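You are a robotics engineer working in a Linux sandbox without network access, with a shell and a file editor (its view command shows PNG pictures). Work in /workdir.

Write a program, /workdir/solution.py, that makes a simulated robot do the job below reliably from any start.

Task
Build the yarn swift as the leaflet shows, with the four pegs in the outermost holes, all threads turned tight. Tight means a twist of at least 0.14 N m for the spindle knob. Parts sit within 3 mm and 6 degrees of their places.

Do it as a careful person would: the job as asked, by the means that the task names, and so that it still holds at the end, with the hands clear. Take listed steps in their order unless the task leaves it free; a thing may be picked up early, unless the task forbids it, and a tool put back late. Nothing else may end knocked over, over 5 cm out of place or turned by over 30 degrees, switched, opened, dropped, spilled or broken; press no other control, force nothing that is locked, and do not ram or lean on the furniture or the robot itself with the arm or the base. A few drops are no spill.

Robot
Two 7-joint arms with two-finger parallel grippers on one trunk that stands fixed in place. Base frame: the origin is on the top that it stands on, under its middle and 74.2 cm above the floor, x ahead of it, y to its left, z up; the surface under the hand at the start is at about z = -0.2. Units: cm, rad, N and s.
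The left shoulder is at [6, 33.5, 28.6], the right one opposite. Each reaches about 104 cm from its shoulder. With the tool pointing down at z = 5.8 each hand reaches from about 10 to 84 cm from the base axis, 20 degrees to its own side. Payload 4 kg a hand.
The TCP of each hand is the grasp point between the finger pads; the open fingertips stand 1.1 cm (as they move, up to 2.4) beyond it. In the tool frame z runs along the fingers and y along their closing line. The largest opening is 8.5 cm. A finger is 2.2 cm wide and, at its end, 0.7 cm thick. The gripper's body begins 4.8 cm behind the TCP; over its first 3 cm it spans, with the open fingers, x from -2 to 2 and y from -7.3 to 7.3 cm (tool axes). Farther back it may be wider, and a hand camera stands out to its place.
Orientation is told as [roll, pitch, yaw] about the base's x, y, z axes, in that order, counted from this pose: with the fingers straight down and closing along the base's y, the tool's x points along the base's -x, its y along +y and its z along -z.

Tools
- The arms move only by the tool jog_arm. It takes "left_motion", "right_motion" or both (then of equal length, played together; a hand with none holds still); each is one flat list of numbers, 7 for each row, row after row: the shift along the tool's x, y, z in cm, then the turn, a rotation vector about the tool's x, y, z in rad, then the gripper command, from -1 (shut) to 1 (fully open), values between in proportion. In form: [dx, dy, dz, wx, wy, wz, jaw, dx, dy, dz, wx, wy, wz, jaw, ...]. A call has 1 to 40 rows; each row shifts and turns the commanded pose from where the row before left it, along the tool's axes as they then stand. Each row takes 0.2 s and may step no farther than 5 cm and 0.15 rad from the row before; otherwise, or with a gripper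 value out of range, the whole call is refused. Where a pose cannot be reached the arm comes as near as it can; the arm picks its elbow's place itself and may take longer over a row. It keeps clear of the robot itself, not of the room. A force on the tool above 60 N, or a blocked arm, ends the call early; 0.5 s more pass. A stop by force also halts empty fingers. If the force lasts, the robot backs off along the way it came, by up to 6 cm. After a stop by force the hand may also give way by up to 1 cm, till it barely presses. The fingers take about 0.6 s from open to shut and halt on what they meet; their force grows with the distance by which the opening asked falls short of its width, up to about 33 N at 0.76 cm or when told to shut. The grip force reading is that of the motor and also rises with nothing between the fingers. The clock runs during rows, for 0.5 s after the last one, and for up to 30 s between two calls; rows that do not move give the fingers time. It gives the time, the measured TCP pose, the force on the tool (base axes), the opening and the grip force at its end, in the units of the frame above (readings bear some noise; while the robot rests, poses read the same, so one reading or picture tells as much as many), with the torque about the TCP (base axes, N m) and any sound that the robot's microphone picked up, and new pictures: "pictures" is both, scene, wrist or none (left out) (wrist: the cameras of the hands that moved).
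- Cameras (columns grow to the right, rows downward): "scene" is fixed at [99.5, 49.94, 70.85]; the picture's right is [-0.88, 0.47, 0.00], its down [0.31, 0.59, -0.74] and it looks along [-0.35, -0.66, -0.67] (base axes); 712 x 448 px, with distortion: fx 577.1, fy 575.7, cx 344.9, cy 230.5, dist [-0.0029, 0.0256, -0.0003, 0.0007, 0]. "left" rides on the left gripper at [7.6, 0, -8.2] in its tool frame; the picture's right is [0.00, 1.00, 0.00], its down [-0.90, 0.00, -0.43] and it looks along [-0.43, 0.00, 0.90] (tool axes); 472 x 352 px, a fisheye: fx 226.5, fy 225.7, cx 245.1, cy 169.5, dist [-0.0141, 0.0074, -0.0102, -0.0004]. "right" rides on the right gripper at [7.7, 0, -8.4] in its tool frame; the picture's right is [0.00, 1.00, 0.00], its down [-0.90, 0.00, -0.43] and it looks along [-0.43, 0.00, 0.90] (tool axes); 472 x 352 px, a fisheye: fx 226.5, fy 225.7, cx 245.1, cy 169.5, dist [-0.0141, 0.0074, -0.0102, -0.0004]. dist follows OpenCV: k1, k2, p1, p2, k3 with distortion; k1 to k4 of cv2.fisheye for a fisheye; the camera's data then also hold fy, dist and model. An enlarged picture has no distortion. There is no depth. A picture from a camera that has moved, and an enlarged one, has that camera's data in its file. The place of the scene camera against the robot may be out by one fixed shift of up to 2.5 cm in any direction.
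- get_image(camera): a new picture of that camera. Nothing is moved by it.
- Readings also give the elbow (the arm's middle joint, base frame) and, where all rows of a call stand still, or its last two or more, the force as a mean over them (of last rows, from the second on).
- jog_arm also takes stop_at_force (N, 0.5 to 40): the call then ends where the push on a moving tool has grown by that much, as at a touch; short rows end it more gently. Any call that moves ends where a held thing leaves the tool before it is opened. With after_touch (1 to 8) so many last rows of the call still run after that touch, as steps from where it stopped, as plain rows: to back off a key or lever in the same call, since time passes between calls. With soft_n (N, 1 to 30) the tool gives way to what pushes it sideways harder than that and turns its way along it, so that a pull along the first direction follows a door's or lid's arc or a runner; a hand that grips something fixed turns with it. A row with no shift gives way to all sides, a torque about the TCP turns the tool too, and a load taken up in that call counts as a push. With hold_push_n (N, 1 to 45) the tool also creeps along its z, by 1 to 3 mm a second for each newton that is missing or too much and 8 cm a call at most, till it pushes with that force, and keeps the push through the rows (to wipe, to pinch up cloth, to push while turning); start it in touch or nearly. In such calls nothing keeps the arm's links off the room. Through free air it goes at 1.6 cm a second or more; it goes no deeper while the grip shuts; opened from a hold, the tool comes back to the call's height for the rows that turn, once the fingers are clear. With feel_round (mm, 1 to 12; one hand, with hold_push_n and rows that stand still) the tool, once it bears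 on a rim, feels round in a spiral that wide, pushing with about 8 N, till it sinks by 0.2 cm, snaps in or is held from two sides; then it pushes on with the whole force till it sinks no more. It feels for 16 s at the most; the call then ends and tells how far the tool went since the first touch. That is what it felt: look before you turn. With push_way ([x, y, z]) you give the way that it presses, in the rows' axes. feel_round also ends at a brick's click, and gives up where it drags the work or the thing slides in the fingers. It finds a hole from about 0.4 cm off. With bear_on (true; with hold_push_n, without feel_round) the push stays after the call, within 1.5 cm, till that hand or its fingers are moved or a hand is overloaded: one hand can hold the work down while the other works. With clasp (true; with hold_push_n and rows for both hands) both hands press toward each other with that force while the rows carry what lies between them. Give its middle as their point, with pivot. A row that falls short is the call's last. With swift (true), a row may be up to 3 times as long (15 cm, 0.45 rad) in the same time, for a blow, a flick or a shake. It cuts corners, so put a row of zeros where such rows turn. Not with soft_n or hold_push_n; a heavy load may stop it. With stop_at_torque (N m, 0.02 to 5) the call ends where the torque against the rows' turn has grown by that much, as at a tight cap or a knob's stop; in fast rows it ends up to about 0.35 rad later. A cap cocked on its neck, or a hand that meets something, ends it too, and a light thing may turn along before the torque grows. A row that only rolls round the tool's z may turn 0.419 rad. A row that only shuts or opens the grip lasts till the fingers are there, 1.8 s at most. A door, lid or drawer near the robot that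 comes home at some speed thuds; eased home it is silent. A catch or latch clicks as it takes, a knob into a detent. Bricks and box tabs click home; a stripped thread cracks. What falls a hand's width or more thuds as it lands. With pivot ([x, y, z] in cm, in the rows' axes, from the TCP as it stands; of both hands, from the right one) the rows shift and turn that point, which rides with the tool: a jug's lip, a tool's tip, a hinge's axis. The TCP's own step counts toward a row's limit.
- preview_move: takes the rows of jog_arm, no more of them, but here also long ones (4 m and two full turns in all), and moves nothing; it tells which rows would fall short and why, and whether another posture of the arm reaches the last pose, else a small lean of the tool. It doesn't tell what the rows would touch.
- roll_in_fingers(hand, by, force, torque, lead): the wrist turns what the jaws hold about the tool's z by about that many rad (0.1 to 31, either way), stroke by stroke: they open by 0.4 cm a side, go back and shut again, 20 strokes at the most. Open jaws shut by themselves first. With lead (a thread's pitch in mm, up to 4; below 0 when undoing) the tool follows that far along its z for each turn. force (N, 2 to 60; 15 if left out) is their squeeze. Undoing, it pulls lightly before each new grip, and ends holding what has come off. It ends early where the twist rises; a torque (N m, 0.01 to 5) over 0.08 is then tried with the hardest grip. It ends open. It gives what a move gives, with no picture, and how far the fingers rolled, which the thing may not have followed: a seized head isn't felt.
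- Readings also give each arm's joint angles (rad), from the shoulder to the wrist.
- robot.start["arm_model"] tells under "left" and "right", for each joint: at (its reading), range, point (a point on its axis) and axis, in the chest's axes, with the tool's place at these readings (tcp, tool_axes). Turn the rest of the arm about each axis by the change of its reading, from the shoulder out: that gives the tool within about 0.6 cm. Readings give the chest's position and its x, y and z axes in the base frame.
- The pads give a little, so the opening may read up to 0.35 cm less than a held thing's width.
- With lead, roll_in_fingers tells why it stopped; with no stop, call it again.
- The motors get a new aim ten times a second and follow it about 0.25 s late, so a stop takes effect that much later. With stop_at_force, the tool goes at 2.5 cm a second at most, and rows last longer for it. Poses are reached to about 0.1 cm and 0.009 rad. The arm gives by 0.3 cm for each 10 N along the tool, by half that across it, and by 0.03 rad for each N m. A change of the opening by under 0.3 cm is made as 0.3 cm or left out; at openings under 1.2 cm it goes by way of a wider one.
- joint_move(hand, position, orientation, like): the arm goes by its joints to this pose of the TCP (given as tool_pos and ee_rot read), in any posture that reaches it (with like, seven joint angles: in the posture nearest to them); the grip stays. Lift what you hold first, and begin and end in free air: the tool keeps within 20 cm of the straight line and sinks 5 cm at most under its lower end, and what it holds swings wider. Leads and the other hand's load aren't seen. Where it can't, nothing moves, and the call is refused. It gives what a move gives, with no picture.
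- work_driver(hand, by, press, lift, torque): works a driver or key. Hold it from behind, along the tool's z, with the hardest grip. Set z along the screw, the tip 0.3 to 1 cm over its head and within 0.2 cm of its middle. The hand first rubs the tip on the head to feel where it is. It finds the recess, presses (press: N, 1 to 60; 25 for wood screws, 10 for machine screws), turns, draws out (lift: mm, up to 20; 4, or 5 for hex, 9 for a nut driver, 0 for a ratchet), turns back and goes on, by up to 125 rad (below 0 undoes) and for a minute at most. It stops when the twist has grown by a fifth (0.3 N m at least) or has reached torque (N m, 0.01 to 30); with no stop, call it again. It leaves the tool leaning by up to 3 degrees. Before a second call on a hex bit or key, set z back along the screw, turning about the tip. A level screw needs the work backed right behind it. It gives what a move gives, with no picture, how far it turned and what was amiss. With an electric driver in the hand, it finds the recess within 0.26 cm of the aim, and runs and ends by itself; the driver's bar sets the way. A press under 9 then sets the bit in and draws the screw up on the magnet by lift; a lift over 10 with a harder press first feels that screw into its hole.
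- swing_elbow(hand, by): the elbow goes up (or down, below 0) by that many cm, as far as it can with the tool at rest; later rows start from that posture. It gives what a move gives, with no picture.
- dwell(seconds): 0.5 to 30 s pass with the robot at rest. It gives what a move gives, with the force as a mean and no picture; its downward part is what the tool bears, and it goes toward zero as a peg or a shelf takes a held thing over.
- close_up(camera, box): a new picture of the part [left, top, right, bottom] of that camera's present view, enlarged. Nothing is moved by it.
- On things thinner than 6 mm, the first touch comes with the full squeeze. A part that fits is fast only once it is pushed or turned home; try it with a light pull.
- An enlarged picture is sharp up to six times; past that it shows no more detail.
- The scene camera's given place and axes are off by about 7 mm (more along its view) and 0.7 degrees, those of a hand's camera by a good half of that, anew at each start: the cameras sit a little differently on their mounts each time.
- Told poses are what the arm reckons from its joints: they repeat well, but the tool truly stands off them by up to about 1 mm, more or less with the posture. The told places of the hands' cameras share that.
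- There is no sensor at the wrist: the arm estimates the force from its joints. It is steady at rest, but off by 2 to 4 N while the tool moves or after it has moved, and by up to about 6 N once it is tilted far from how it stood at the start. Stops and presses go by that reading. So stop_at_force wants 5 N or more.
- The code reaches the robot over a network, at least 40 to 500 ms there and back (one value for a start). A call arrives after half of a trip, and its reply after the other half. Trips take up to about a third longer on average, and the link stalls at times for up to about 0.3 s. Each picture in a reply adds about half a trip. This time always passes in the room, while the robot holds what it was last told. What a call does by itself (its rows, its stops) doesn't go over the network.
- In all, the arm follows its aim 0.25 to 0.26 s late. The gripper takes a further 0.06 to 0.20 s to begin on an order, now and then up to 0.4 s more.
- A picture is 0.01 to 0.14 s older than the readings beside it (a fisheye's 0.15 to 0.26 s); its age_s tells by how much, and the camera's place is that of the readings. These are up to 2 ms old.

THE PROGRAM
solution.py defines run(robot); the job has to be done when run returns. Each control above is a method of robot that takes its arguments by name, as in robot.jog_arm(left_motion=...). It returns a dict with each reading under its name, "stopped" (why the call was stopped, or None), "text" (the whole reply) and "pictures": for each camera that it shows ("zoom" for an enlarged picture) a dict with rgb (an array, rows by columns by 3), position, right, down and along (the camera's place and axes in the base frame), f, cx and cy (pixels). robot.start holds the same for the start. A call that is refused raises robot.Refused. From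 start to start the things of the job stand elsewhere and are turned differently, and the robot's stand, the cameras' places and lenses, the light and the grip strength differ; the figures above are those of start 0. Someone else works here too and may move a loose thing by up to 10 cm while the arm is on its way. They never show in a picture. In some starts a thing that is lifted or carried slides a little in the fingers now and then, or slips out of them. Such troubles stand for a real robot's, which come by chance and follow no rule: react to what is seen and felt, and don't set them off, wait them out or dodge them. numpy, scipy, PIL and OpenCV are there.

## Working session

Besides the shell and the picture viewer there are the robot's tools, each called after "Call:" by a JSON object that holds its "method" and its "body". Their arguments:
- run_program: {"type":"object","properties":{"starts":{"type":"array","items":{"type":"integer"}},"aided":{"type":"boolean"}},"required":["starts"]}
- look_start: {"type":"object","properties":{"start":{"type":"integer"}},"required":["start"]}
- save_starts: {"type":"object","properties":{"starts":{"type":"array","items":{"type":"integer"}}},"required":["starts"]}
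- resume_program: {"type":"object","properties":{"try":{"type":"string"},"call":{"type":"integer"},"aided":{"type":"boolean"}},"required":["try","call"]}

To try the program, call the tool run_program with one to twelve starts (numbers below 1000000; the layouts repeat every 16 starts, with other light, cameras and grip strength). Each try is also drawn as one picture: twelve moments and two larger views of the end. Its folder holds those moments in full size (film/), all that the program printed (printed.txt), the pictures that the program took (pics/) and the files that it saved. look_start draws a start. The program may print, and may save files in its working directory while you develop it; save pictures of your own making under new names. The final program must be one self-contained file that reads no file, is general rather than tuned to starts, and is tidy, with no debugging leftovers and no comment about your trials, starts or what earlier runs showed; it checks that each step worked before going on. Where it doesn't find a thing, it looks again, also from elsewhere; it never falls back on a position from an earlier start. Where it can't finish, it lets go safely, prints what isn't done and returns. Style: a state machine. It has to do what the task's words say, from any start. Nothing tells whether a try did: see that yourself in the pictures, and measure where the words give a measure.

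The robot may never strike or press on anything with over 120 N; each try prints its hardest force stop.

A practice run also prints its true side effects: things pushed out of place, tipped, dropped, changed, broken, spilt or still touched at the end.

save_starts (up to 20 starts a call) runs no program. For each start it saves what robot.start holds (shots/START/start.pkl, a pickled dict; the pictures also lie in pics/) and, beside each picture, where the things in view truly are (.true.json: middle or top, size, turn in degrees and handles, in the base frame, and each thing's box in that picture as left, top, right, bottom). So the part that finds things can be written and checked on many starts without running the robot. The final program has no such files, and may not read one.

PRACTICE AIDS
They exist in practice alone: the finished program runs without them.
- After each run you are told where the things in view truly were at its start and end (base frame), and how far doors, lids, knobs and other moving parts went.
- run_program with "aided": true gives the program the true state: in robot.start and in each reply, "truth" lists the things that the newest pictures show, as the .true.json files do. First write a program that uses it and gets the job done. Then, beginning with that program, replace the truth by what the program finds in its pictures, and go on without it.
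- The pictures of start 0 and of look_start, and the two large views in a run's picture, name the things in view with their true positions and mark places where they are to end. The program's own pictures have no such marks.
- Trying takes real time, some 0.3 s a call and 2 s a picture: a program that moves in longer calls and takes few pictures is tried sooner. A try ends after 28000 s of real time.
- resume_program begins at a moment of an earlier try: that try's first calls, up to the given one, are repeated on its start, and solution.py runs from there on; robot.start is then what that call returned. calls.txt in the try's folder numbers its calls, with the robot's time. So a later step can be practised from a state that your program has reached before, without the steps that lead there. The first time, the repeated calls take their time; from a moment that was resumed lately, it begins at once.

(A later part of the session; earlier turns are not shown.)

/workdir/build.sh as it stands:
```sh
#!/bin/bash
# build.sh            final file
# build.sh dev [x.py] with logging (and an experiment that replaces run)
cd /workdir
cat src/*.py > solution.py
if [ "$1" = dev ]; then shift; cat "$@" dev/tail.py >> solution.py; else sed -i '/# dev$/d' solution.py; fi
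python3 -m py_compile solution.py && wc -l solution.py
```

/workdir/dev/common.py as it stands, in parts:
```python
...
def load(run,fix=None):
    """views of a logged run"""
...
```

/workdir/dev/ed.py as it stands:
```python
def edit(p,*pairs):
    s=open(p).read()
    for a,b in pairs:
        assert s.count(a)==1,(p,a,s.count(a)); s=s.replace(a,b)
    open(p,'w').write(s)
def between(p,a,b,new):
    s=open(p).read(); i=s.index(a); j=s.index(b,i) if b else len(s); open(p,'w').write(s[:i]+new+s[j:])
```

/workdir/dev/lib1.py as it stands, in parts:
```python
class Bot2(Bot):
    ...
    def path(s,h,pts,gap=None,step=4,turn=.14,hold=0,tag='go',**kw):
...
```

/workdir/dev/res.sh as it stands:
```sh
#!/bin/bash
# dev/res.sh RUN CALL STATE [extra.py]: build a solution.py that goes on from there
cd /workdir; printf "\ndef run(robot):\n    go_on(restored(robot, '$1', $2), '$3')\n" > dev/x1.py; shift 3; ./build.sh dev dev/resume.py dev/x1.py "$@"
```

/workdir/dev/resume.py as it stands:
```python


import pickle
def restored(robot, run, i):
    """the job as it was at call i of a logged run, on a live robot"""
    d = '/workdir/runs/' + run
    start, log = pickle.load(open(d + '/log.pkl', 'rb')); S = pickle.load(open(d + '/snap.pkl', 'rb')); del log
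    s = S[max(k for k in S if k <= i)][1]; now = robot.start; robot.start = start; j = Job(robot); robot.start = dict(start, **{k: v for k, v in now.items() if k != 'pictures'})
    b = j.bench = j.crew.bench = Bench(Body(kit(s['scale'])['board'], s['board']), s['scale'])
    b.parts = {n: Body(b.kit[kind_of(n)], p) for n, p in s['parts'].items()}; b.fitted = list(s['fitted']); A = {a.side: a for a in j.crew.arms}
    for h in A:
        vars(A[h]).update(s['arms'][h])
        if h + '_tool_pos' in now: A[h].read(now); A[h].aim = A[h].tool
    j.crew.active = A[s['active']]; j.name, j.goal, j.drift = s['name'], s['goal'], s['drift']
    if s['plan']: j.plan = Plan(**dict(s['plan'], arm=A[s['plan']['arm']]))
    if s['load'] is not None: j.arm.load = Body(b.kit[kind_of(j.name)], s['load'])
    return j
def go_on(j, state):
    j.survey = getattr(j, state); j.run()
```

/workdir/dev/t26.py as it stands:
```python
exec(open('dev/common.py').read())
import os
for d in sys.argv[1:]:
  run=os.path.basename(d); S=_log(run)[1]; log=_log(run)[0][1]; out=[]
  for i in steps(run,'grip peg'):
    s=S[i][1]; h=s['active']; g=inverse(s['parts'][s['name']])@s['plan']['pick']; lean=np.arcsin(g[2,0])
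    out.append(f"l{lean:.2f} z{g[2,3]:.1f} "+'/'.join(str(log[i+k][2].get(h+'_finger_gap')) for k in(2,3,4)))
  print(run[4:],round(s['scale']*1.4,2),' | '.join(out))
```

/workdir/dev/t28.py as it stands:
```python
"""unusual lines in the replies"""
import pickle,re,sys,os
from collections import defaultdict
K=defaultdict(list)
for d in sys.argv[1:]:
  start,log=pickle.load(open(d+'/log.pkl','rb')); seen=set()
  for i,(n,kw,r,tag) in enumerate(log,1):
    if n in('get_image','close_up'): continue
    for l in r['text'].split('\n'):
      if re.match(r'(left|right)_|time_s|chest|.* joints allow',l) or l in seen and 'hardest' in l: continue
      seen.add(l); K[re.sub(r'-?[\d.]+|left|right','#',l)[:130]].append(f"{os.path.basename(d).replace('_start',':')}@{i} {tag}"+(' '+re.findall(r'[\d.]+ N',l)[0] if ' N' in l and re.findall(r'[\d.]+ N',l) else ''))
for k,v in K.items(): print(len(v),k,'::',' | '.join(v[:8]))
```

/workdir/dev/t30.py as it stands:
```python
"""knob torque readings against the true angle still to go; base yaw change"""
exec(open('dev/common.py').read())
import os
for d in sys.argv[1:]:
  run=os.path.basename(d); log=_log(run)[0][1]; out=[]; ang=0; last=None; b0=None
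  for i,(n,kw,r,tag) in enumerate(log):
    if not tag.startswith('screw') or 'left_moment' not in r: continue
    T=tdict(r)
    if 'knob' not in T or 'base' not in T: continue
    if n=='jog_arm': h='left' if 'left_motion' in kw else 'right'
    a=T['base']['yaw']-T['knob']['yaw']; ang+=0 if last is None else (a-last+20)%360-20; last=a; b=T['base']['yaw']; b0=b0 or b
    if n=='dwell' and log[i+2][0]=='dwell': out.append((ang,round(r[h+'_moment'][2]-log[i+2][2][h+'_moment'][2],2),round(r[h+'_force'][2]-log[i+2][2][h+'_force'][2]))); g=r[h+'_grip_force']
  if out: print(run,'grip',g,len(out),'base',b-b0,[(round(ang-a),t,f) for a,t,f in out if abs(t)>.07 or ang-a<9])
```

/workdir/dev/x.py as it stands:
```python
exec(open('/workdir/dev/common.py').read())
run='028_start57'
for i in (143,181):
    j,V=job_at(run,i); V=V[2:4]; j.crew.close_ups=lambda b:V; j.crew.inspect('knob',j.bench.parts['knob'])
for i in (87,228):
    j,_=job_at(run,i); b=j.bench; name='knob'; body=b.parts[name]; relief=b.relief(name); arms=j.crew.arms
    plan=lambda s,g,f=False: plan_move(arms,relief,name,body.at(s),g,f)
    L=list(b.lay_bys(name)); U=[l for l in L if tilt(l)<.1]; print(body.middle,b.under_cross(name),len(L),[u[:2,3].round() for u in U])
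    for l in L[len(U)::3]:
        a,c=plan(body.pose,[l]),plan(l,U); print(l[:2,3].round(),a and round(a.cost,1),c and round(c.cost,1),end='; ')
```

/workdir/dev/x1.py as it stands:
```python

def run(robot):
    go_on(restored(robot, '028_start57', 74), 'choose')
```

Call:
{"method": "resume_program", "body": {"try": "028_start57", "call": 384, "aided": true}}

```text
start 57: the program ran to its end; ended at 1512 s after 385 calls; force stops 0; side effects: none; picture: runs/029_start57/film.png
truly, at the start (base frame, cm): cross foot middle [80.2, -20.7, 1.8], turned -56.0 degrees; spacer bush middle [65.9, -17.2, 2.2], turned 13.0 degrees; dark swift arm middle [60.0, -23.3, 1.8], turned 135.0 degrees; pale swift arm middle [54.9, -28.5, 1.8], turned 135.0 degrees; nylon collar middle [55.9, 1.1, 1.3], turned -45.0 degrees; yarn peg middle [30.7, 26.6, 6.7], turned 135.0 degrees; yarn peg middle [25.9, 21.7, 6.7], turned 135.0 degrees; yarn peg middle [21.1, 16.8, 6.7], turned 135.0 degrees; yarn peg middle [16.2, 12.0, 6.7], turned 135.0 degrees; spindle knob middle [52.0, -7.6, 1.9], turned 18.0 degrees; yarn swift leaflet middle [36.3, -39.8, 12.5], turned 130.0 degrees; swift base middle [38.9, 4.0, 5.3], turned 135.0 degrees; yarn swift project board middle [49.3, -6.4, 1.3], turned 135.0 degrees
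truly, at the end (base frame, cm): cross foot middle [38.9, 3.9, 1.8], turned -135.0 degrees; spacer bush middle [39.0, 3.8, 4.1], turned 23.0 degrees; dark swift arm middle [39.0, 3.9, 6.5], turned 124.0 degrees; pale swift arm middle [39.0, 3.9, 6.5], turned -147.0 degrees; nylon collar middle [39.0, 3.9, 7.9], turned -105.0 degrees; yarn peg middle [30.7, 26.6, 6.7], turned 135.0 degrees; yarn peg middle [25.9, 21.7, 6.7], turned 135.0 degrees; yarn peg middle [21.1, 16.8, 6.7], turned 135.0 degrees; yarn peg middle [16.2, 12.0, 6.7], turned 135.0 degrees; spindle knob middle [52.0, 3.4, 1.9], turned -107.0 degrees; yarn swift project board middle [49.3, -6.4, 1.3], turned 135.0 degrees; swift base middle [39.0, 3.9, 5.3], turned 135.0 degrees; yarn swift leaflet middle [36.3, -39.8, 12.5], turned 130.0 degrees
Not done: knob, peg 1, peg 2, peg 3, peg 4
real 830 cpu 133 calls 385 from 4973
```

```bash
cd /workdir; grep "^plan\|^inspect\|^swift dark" runs/029*/notes.txt | cut -c1-120 | head -24
```

```text
swift dark arm [39.015  3.898  0.791] 0.2 0.58
inspect knob [46.472  0.288  1.868] 0.0 -> [46.472  0.288  1.868] 0.0 0.0
inspect knob [ 36.889 -23.21    0.782] 0.4 -> [ 36.889 -23.21    0.782] 1.41 0.0
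inspect knob [ 39.344 -20.699   1.281] 0.33 -> [ 39.344 -20.699   1.281] 1.46 0.0
inspect knob [0.984 8.698 3.139] 0.35 -> [0.984 8.698 3.139] 1.61 0.0
inspect knob [52.279  3.512  2.232] 0.66 -> [52.279  3.512  2.232] 0.35 0.0
inspect knob [23.131 17.684  3.881] 0.49 -> [23.131 17.684  3.881] 1.56 0.0
inspect knob [-2.166  9.594  3.388] 0.44 -> [-2.166  9.594  3.388] 0.57 0.0
swift dark arm [39.19   3.531  0.791] 1.6 0.34
inspect knob [46.472  0.288  1.868] 0.0 -> [46.472  0.288  1.868] 0.0 0.0
inspect knob [ 36.922 -23.231   0.753] 0.4 -> [ 36.922 -23.231   0.753] 1.41 0.0
inspect knob [1.336 8.924 2.379] 0.37 -> [1.336 8.924 2.379] 1.54 0.0
inspect knob [52.375  2.498  2.371] 0.28 -> [52.375  2.498  2.371] 1.35 0.0
inspect knob [23.321 17.667  4.027] 0.42 -> [23.321 17.667  4.027] 1.61 0.0
swift dark arm [39.073  3.828  0.791] -1.2 0.31
inspect knob [46.472  0.288  1.868] 0.0 -> [46.472  0.288  1.868] 0.0 0.0
inspect knob [ 36.999 -23.181   1.   ] 0.4 -> [ 36.999 -23.181   1.   ] 1.41 0.0
inspect knob [ 39.386 -20.692   1.288] 0.31 -> [ 39.386 -20.692   1.288] 1.66 0.0
inspect knob [1.4   8.483 2.172] 0.33 -> [1.4   8.483 2.172] 1.31 0.0
inspect knob [52.223  3.46   2.233] 0.65 -> [52.223  3.46   2.233] 0.27 0.0
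swift dark arm [39.098  3.745  0.791] 0.2 0.27
inspect knob [46.472  0.288  1.868] 0.0 -> [46.472  0.288  1.868] 0.0 0.0
inspect knob [ 37.065 -23.191   1.119] 0.39 -> [ 37.065 -23.191   1.119] 1.41 0.0
inspect knob [0.684 8.532 2.936] 0.32 -> [0.684 8.532 2.936] 1.33 0.0
```

```bash
cd /workdir; python3 - <<'E'
import sys,pickle; sys.path.insert(0,'dev')
from ed import *
edit('dev/resume.py',("; robot.start = dict(start, **{k: v for k, v in now.items() if k != 'pictures'})",""))
s,_=pickle.load(open('runs/026_start57/log.pkl','rb'))
for r in ('027','028'):
    _,l=pickle.load(open(f'runs/{r}_start57/log.pkl','rb')); pickle.dump((s,l),open(f'runs/{r}_start57/log.pkl','wb'))
E
dev/res.sh 028_start57 74 choose
```

```text
1995 solution.py
```

Call:
{"method": "resume_program", "body": {"try": "028_start57", "call": 384, "aided": true}}

```text
start 57: the program ran to its end; ended at 1453 s after 376 calls; force stops 0; side effects: none; picture: runs/030_start57/film.png
truly, at the start (base frame, cm): cross foot middle [80.2, -20.7, 1.8], turned -56.0 degrees; spacer bush middle [65.9, -17.2, 2.2], turned 13.0 degrees; dark swift arm middle [60.0, -23.3, 1.8], turned 135.0 degrees; pale swift arm middle [54.9, -28.5, 1.8], turned 135.0 degrees; nylon collar middle [55.9, 1.1, 1.3], turned -45.0 degrees; yarn peg middle [30.7, 26.6, 6.7], turned 135.0 degrees; yarn peg middle [25.9, 21.7, 6.7], turned 135.0 degrees; yarn peg middle [21.1, 16.8, 6.7], turned 135.0 degrees; yarn peg middle [16.2, 12.0, 6.7], turned 135.0 degrees; spindle knob middle [52.0, -7.6, 1.9], turned 18.0 degrees; yarn swift leaflet middle [36.3, -39.8, 12.5], turned 130.0 degrees; swift base middle [38.9, 4.0, 5.3], turned 135.0 degrees; yarn swift project board middle [49.3, -6.4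, 1.3], turned 135.0 degrees
truly, at the end (base frame, cm): cross foot middle [39.1, 4.1, 1.8], turned -137.0 degrees; spacer bush middle [39.1, 4.1, 4.1], turned 51.0 degrees; dark swift arm middle [39.1, 4.1, 6.5], turned 178.0 degrees; pale swift arm middle [39.1, 4.1, 6.5], turned -92.0 degrees; nylon collar middle [39.1, 4.1, 7.9], turned -50.0 degrees; yarn peg middle [21.6, 4.7, 11.4], turned 162.0 degrees; yarn peg middle [39.8, 21.6, 11.3], turned 102.0 degrees; yarn peg middle [38.4, -13.5, 11.4], turned 102.0 degrees; yarn peg middle [56.7, 3.5, 11.4], turned 147.0 degrees; spindle knob middle [39.1, 4.1, 9.7], turned -97.0 degrees; yarn swift leaflet middle [36.3, -39.8, 12.5], turned 130.0 degrees
The swift is built.
real 1034 cpu 83 calls 376 from 5944
```

```bash
cd /workdir; grep "^plan\|^inspect knob\|SETBACK\|^torque\|^check\|^enter" runs/030*/notes.txt | cut -c1-110 | tr '\n' ';' | sed 's/;torque//g; s/;/\n/g; s/  */ /g'; python3 dev/t26.py runs/030*; python3 dev/t28.py runs/030*; python3 dev/t30.py runs/030*;  dev/res.sh 026_start60 517 choose
```

```text
inspect knob [46.472 0.288 1.868] 0.0 -> [51.713 3.358 1.528] 0.25 0.41
inspect knob [51.713 3.358 1.528] 0.41 -> [52.032 3.427 1.867] 3.13 0.47
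plan knob 0 left False 9.4 [52.818 4.216 3.667] [ 52.749 -18.816 3.544]
inspect knob [ 54.025 -20.089 2.431] 0.0 -> [ 53.449 -20.005 2.423] 1.57 0.55
plan knob 0.5 left False 0.1 [46.796 -0.313 8.284] [47.899 4.024 8.284]
inspect knob [ 53.449 -20.005 2.423] 0.55 -> [ 53.406 -20.022 2.572] 1.57 0.6
plan knob 0 right False 2.4 [ 54.564 -21.202 3.557] [ 58.012 -12.558 3.518]
inspect knob [ 58.963 -12.303 1.864] 0.0 -> [ 58.917 -12.326 1.89 ] 0.01 0.52
plan knob 0 right True 0.0 [ 58.917 -12.326 3.423] [38.88 3.982 11.232]
enter depth 0.6 [0.008 0.039] [-2.6 -1.8 0.4] 0.03 -0.04 0.03 -0.03 0.02 0.06 0.03 0.04 0.03 0.0 0.03 0.12 0.2 0.09 0.4 0.28
check [-0.033 0.036 -0.008] 1.0 0.48
plan peg 1 0 right True 0.4 [15.382 11.495 7.814] [55.836 2.363 12.376]
enter depth 0.88 [-0.005 0.003] [-0.6 -0.5 0.4]
check [ 0.012 -0.024 -0.145] 1.0 0.37
plan peg 2 0 right True 0.4 [21.38 15.914 7.824] [ 37.655 -14.44 12.376]
enter depth 0.91 [-0.05 -0.039] [1.2 0.1 0.5]
check [-0.033 -0.023 0.213] 1.0 0.37
plan peg 3 0 right True 0.9 [25.969 20.713 7.792] [39.589 20.755 12.376]
enter depth 0.93 [0.007 0.016] [-0.6 -2.6 -0.3]
check [ 0.008 -0.094 -0.069] 1.0 0.37
plan peg 4 0 right True 0.9 [30.507 25.601 7.79 ] [21.753 4.167 12.376]
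enter depth 0.84 [-0.038 -0.024] [-0.7 -0.6 0.5]
enter depth 0.89 [-0.013 -0.015] [-1.1 -2.7 1.1]
enter depth 0.9 [-0.022 -0.035] [-0.5 -0.4 0.3]
check [ 0.025 -0.057 0.022] 1.0 0.42
start57 1.37 l0.35 z4.9 1.33/1.33/1.33 | l0.35 z4.9 1.36/1.36/1.36 | l0.35 z4.9 1.33/1.33/1.33 | l0.35 z4.9 1.36/1.36/1.36
1 stopped in row # (# hand): the force on the tool changed by as much as was asked; the commanded pose now lies on the row's line, a :: 030:57@87 enter knob
9 stopped in row # (# hand): the torque grew by the amount asked; the commanded pose is now the measured one :: 030:57@96 screw_on knob | 030:57@104 screw_on knob | 030:57@128 screw_on knob | 030:57@144 screw_on knob | 030:57@176 screw_on knob | 030:57@184 screw_on knob | 030:57@192 screw_on knob | 030:57@200 screw_on knob
030_start57 grip 36.2 16 base -2.0 [(14, 0.12, 9), (4, 0.2, 10), (2, 0.09, 11), (0, 0.4, 11), (0, 0.28, 9)]
1995 solution.py
```

Call:
{"method": "resume_program", "body": {"try": "026_start60", "call": 517, "aided": true}}

```text
start 60: the program ran to its end; ended at 1287 s after 96 calls; force stops 0; side effects: none; picture: runs/031_start60/film.png
truly, at the start (base frame, cm): cross foot middle [72.8, -4.4, 1.0], turned 91.0 degrees; spacer bush middle [70.8, 11.7, 1.8], turned 38.0 degrees; dark swift arm middle [65.3, 2.8, 1.4], turned 93.0 degrees; pale swift arm middle [45.0, -1.9, 1.4], turned 85.0 degrees; nylon collar middle [59.9, -8.4, 0.9], turned 32.0 degrees; yarn peg middle [65.4, 45.3, 6.1], turned 91.0 degrees; yarn peg middle [58.8, 45.2, 6.1], turned 91.0 degrees; yarn peg middle [52.2, 45.1, 6.1], turned 91.0 degrees; yarn peg middle [45.7, 45.0, 6.1], turned 91.0 degrees; spindle knob middle [53.0, -18.4, 1.5], turned -148.0 degrees; purple band t-shirt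 middle [38.2, -49.5, 3.9], its own corners (two of the hem, then the upper outer ends) [[51.2, -49.4, 0.0], [37.4, -52.0, -0.3], [48.3, -37.1, -0.4], [46.2, -55.8, -0.4]], the middle of its top edge [25.3, -46.8, 0.0], 13% lying open; folded purple t-shirt middle [54.4, -79.9, 2.5], turned 92.0 degrees; folded purple t-shirt middle [53.8, -79.1, 0.4], turned 89.0 degrees; duster middle [37.6, 66.0, 1.0], its own corners [[43.4, 64.0, 0.8], [42.8, 72.1, -0.4], [29.7, 59.3, -0.4], [35.0, 52.2, -0.2]], 32% lying open; swift base middle [55.8, 24.3, 4.8], turned 91.0 degrees
truly, at the end (base frame, cm): cross foot middle [55.7, 24.3, 1.4], turned -1.0 degrees; spacer bush middle [55.7, 24.3, 3.7], turned 107.0 degrees; dark swift arm middle [55.8, 24.3, 5.9], turned -49.0 degrees; pale swift arm middle [55.8, 24.3, 5.9], turned -139.0 degrees; nylon collar middle [55.7, 24.3, 7.3], turned 55.0 degrees; yarn peg middle [44.6, 37.0, 10.6], turned 72.0 degrees; yarn peg middle [68.5, 35.5, 10.6], turned 71.0 degrees; yarn peg middle [43.1, 13.2, 10.6], turned 41.0 degrees; yarn peg middle [66.9, 11.6, 10.6], turned 72.0 degrees; spindle knob middle [55.7, 24.3, 9.0], turned -117.0 degrees; purple band t-shirt middle [38.2, -49.5, 3.9], its own corners (two of the hem, then the upper outer ends) [[51.2, -49.4, 0.0], [37.4, -52.0, -0.3], [48.3, -37.1, -0.4], [46.2, -55.8, -0.4]], the middle of its top edge [25.3, -46.8, 0.0], 13% lying open; duster middle [37.6, 66.0, 1.0], its own corners [[43.4, 64.0, 0.8], [42.8, 72.1, -0.4], [29.7, 59.3, -0.4], [35.0, 52.2, -0.2]], 32% lying open; swift base middle [55.7, 24.3, 4.8], turned 88.0 degrees
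The swift is built.
real 231 cpu 52 calls 96 from 8275
```

```bash
cd /workdir; cat > dev/brief.sh <<'E'
#!/bin/bash
grep "^plan\|SETBACK\|== .* \(drag\|uncover\|turn_cross\|lift_off\|set_down\)" /workdir/runs/$1/notes.txt | sed 's/\[.*//; s/^plan //; s/== //; s/  */ /g' | tr '\n' ';'; echo
E
chmod +x dev/brief.sh; dev/brief.sh 031_start60; dev/res.sh 026_start51 498 choose
```

```text
13 drag peg 4;peg 4 0 left False 7.7 ;peg 4 0 left True 2.3 ;
1995 solution.py
```

Call:
{"method": "resume_program", "body": {"try": "026_start51", "call": 498, "aided": true}}

```text
start 51: the program ran to its end; ended at 1133 s after 83 calls; force stops 0; side effects: none; picture: runs/032_start51/film.png
truly, at the start (base frame, cm): cross foot middle [68.8, -16.7, 0.9], turned 87.0 degrees; spacer bush middle [60.3, -7.8, 1.3], turned 76.0 degrees; dark swift arm middle [54.5, -10.9, 0.9], turned 87.0 degrees; pale swift arm middle [47.5, -10.6, 0.9], turned 87.0 degrees; nylon collar middle [60.2, -1.5, 0.5], turned 123.0 degrees; yarn peg middle [71.2, 42.1, 5.6], turned 87.0 degrees; yarn peg middle [64.6, 42.4, 5.6], turned 87.0 degrees; yarn peg middle [58.0, 42.7, 5.6], turned 87.0 degrees; yarn peg middle [51.5, 43.1, 5.6], turned 87.0 degrees; spindle knob middle [61.1, -23.2, 1.0], turned -4.0 degrees; yarn swift leaflet middle [25.7, -4.8, 13.1], turned 80.0 degrees; duster middle [44.7, 64.4, 0.6], its own corners [[50.4, 62.1, 0.3], [50.2, 70.3, -0.9], [36.3, 58.2, -0.9], [41.3, 50.8, -0.7]], 32% lying open; yarn swift project board middle [59.7, 7.7, 0.5], turned 87.0 degrees
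truly, at the end (base frame, cm): cross foot middle [60.3, 21.6, 0.9], turned -9.0 degrees; spacer bush middle [60.3, 21.6, 3.2], turned -25.0 degrees; dark swift arm middle [60.3, 21.6, 5.4], turned 127.0 degrees; pale swift arm middle [60.3, 21.6, 5.4], turned -144.0 degrees; nylon collar middle [60.3, 21.6, 6.8], turned 131.0 degrees; yarn peg middle [50.2, 35.1, 10.1], turned 173.0 degrees; yarn peg middle [73.9, 31.6, 10.1], turned 67.0 degrees; yarn peg middle [46.7, 11.6, 10.1], turned 51.0 degrees; yarn peg middle [70.4, 8.0, 10.1], turned 52.0 degrees; spindle knob middle [60.3, 21.6, 8.5], turned 69.0 degrees; purple band t-shirt middle [38.3, -50.9, 3.4], its own corners (two of the hem, then the upper outer ends) [[51.4, -51.6, -0.5], [37.4, -53.3, -0.8], [49.2, -39.1, -0.8], [45.9, -57.7, -0.8]], the middle of its top edge [25.7, -47.4, -0.4], 13% lying open; duster middle [44.7, 64.4, 0.6], its own corners [[50.4, 62.1, 0.3], [50.2, 70.3, -0.9], [36.3, 58.2, -0.9], [41.3, 50.8, -0.7]], 32% lying open
The swift is built.
real 198 cpu 44 calls 83 from 9660
```

```bash
cd /workdir; dev/brief.sh 032_start51; dev/res.sh 026_start48 505 choose
```

```text
peg 4 0.4 left False 0.1 ;13 turn_cross peg 4;peg 4 0 left True 6.2 ;55 turn_cross cross;
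1995 solution.py
```

Call:
{"method": "resume_program", "body": {"try": "026_start48", "call": 505, "aided": true}}

```text
start 48: the program ran to its end; ended at 1161 s after 76 calls; force stops 0; side effects: none; picture: runs/033_start48/film.png
truly, at the start (base frame, cm): cross foot middle [76.2, -40.5, 1.6], turned 97.0 degrees; spacer bush middle [70.6, -10.2, 2.1], turned -25.0 degrees; dark swift arm middle [51.5, -20.7, 1.7], turned 90.0 degrees; pale swift arm middle [44.9, -25.6, 1.7], turned 94.0 degrees; nylon collar middle [68.0, -24.9, 1.2], turned -100.0 degrees; yarn peg middle [65.9, 24.7, 6.6], turned 93.0 degrees; yarn peg middle [59.1, 24.3, 6.6], turned 93.0 degrees; yarn peg middle [52.2, 23.9, 6.6], turned 93.0 degrees; yarn peg middle [45.4, 23.5, 6.6], turned 93.0 degrees; spindle knob middle [60.9, -38.3, 1.8], turned -6.0 degrees; swift base middle [56.9, 2.5, 5.2], turned 93.0 degrees; yarn swift leaflet middle [24.7, -30.4, 12.9], turned 85.0 degrees; yarn swift project board middle [57.8, -12.2, 1.2], turned 93.0 degrees; duster middle [36.9, 42.6, 1.3], its own corners [[42.8, 40.9, 1.0], [41.7, 49.1, -0.2], [29.2, 35.6, -0.2], [34.9, 28.7, 0.0]], 32% lying open
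truly, at the end (base frame, cm): cross foot middle [57.5, 2.5, 1.7], turned 20.0 degrees; spacer bush middle [57.5, 2.5, 4.1], turned -96.0 degrees; dark swift arm middle [57.5, 2.5, 6.4], turned 62.0 degrees; pale swift arm middle [57.5, 2.5, 6.4], turned -27.0 degrees; nylon collar middle [57.5, 2.5, 7.9], turned -153.0 degrees; yarn peg middle [41.7, 10.4, 11.3], turned 56.0 degrees; yarn peg middle [65.6, 18.1, 11.3], turned 108.0 degrees; yarn peg middle [49.2, -13.0, 11.3], turned 77.0 degrees; yarn peg middle [73.2, -5.3, 11.3], turned 93.0 degrees; spindle knob middle [57.5, 2.5, 9.6], turned 176.0 degrees; duster middle [36.9, 42.6, 1.3], its own corners [[42.8, 40.9, 1.0], [41.7, 49.1, -0.2], [29.2, 35.6, -0.2], [34.9, 28.7, 0.0]], 32% lying open; purple band t-shirt middle [42.9, -72.7, 4.1], its own corners (two of the hem, then the upper outer ends) [[55.9, -71.9, 0.2], [42.2, -75.2, -0.1], [52.4, -59.8, -0.1], [51.1, -78.6, -0.1]], the middle of its top edge [29.9, -70.6, 0.3], 13% lying open; yarn swift leaflet middle [24.7, -30.4, 12.9], turned 85.0 degrees
The swift is built.
real 164 cpu 31 calls 76 from 969
```

```bash
cd /workdir; dev/brief.sh 033_start48; dev/res.sh 026_start55 396 choose
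```

```text
peg 4 0.43 left False 0.0 ;13 turn_cross peg 4;peg 4 0 right True 2.9 ;
1995 solution.py
```

Call:
{"method": "resume_program", "body": {"try": "026_start55", "call": 396, "aided": true}}

```text
start 55: the program ran to its end; ended at 1230 s after 219 calls; force stops 0; side effects: none; picture: runs/034_start55/film.png
truly, at the start (base frame, cm): cross foot middle [75.1, -31.2, 1.4], turned -94.0 degrees; spacer bush middle [63.3, -13.3, 2.0], turned 15.0 degrees; dark swift arm middle [54.2, -26.5, 1.6], turned 95.0 degrees; pale swift arm middle [48.4, -32.0, 1.6], turned 91.0 degrees; nylon collar middle [65.9, -29.4, 1.1], turned 144.0 degrees; yarn peg middle [63.7, 27.9, 6.2], turned 95.0 degrees; yarn peg middle [57.2, 27.3, 6.2], turned 95.0 degrees; yarn peg middle [50.7, 26.8, 6.2], turned 95.0 degrees; yarn peg middle [44.2, 26.2, 6.2], turned 95.0 degrees; spindle knob middle [62.3, -8.2, 1.7], turned 2.0 degrees; yarn swift leaflet middle [26.5, -22.2, 13.4], turned 93.0 degrees; swift base middle [55.7, 6.4, 4.9], turned 95.0 degrees; yarn swift project board middle [56.8, -7.5, 1.1], turned 95.0 degrees; duster middle [34.6, 46.7, 1.2], its own corners [[40.5, 45.2, 0.9], [39.2, 53.2, -0.2], [27.1, 39.5, -0.2], [32.9, 32.8, 0.0]], 32% lying open
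truly, at the end (base frame, cm): cross foot middle [56.0, 6.0, 1.6], turned 96.0 degrees; spacer bush middle [56.0, 6.0, 3.8], turned -74.0 degrees; dark swift arm middle [56.1, 6.0, 6.1], turned 140.0 degrees; pale swift arm middle [56.1, 6.0, 6.0], turned -130.0 degrees; nylon collar middle [56.0, 6.0, 7.4], turned -5.0 degrees; yarn peg middle [66.8, 18.9, 10.7], turned 65.0 degrees; yarn peg middle [43.1, 16.8, 10.7], turned 155.0 degrees; yarn peg middle [68.9, -4.8, 10.7], turned 35.0 degrees; yarn peg middle [45.3, -6.9, 10.7], turned 5.0 degrees; spindle knob middle [56.0, 6.0, 9.1], turned 176.0 degrees; duster middle [34.6, 46.7, 1.2], its own corners [[40.5, 45.2, 0.9], [39.2, 53.2, -0.2], [27.1, 39.5, -0.2], [32.9, 32.8, 0.0]], 32% lying open; purple band t-shirt middle [43.4, -68.4, 4.1], its own corners (two of the hem, then the upper outer ends) [[56.4, -67.4, 0.2], [42.8, -70.9, -0.1], [52.6, -55.3, -0.2], [51.8, -74.1, -0.2]], the middle of its top edge [30.4, -66.6, 0.2], 13% lying open; yarn swift leaflet middle [26.5, -22.2, 13.4], turned 93.0 degrees
The swift is built.
real 501 cpu 67 calls 219 from 2183
```

```bash
cd /workdir; dev/brief.sh 034_start55
```

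```text
knob -0.64 left False 0.0 ;8 turn_cross knob;knob 0 left True 0.0 ;peg 1 -0.07 left False 0.0 ;75 turn_cross peg 1;peg 1 0 left True 0.4 ;peg 2 0 left True 0.4 ;peg 3 0 left True 0.4 ;peg 4 0 left True 0.3 ;
```

```bash
cd /workdir; cp -r src bak/src_035; ./build.sh dev
```

```text
1973 solution.py
```

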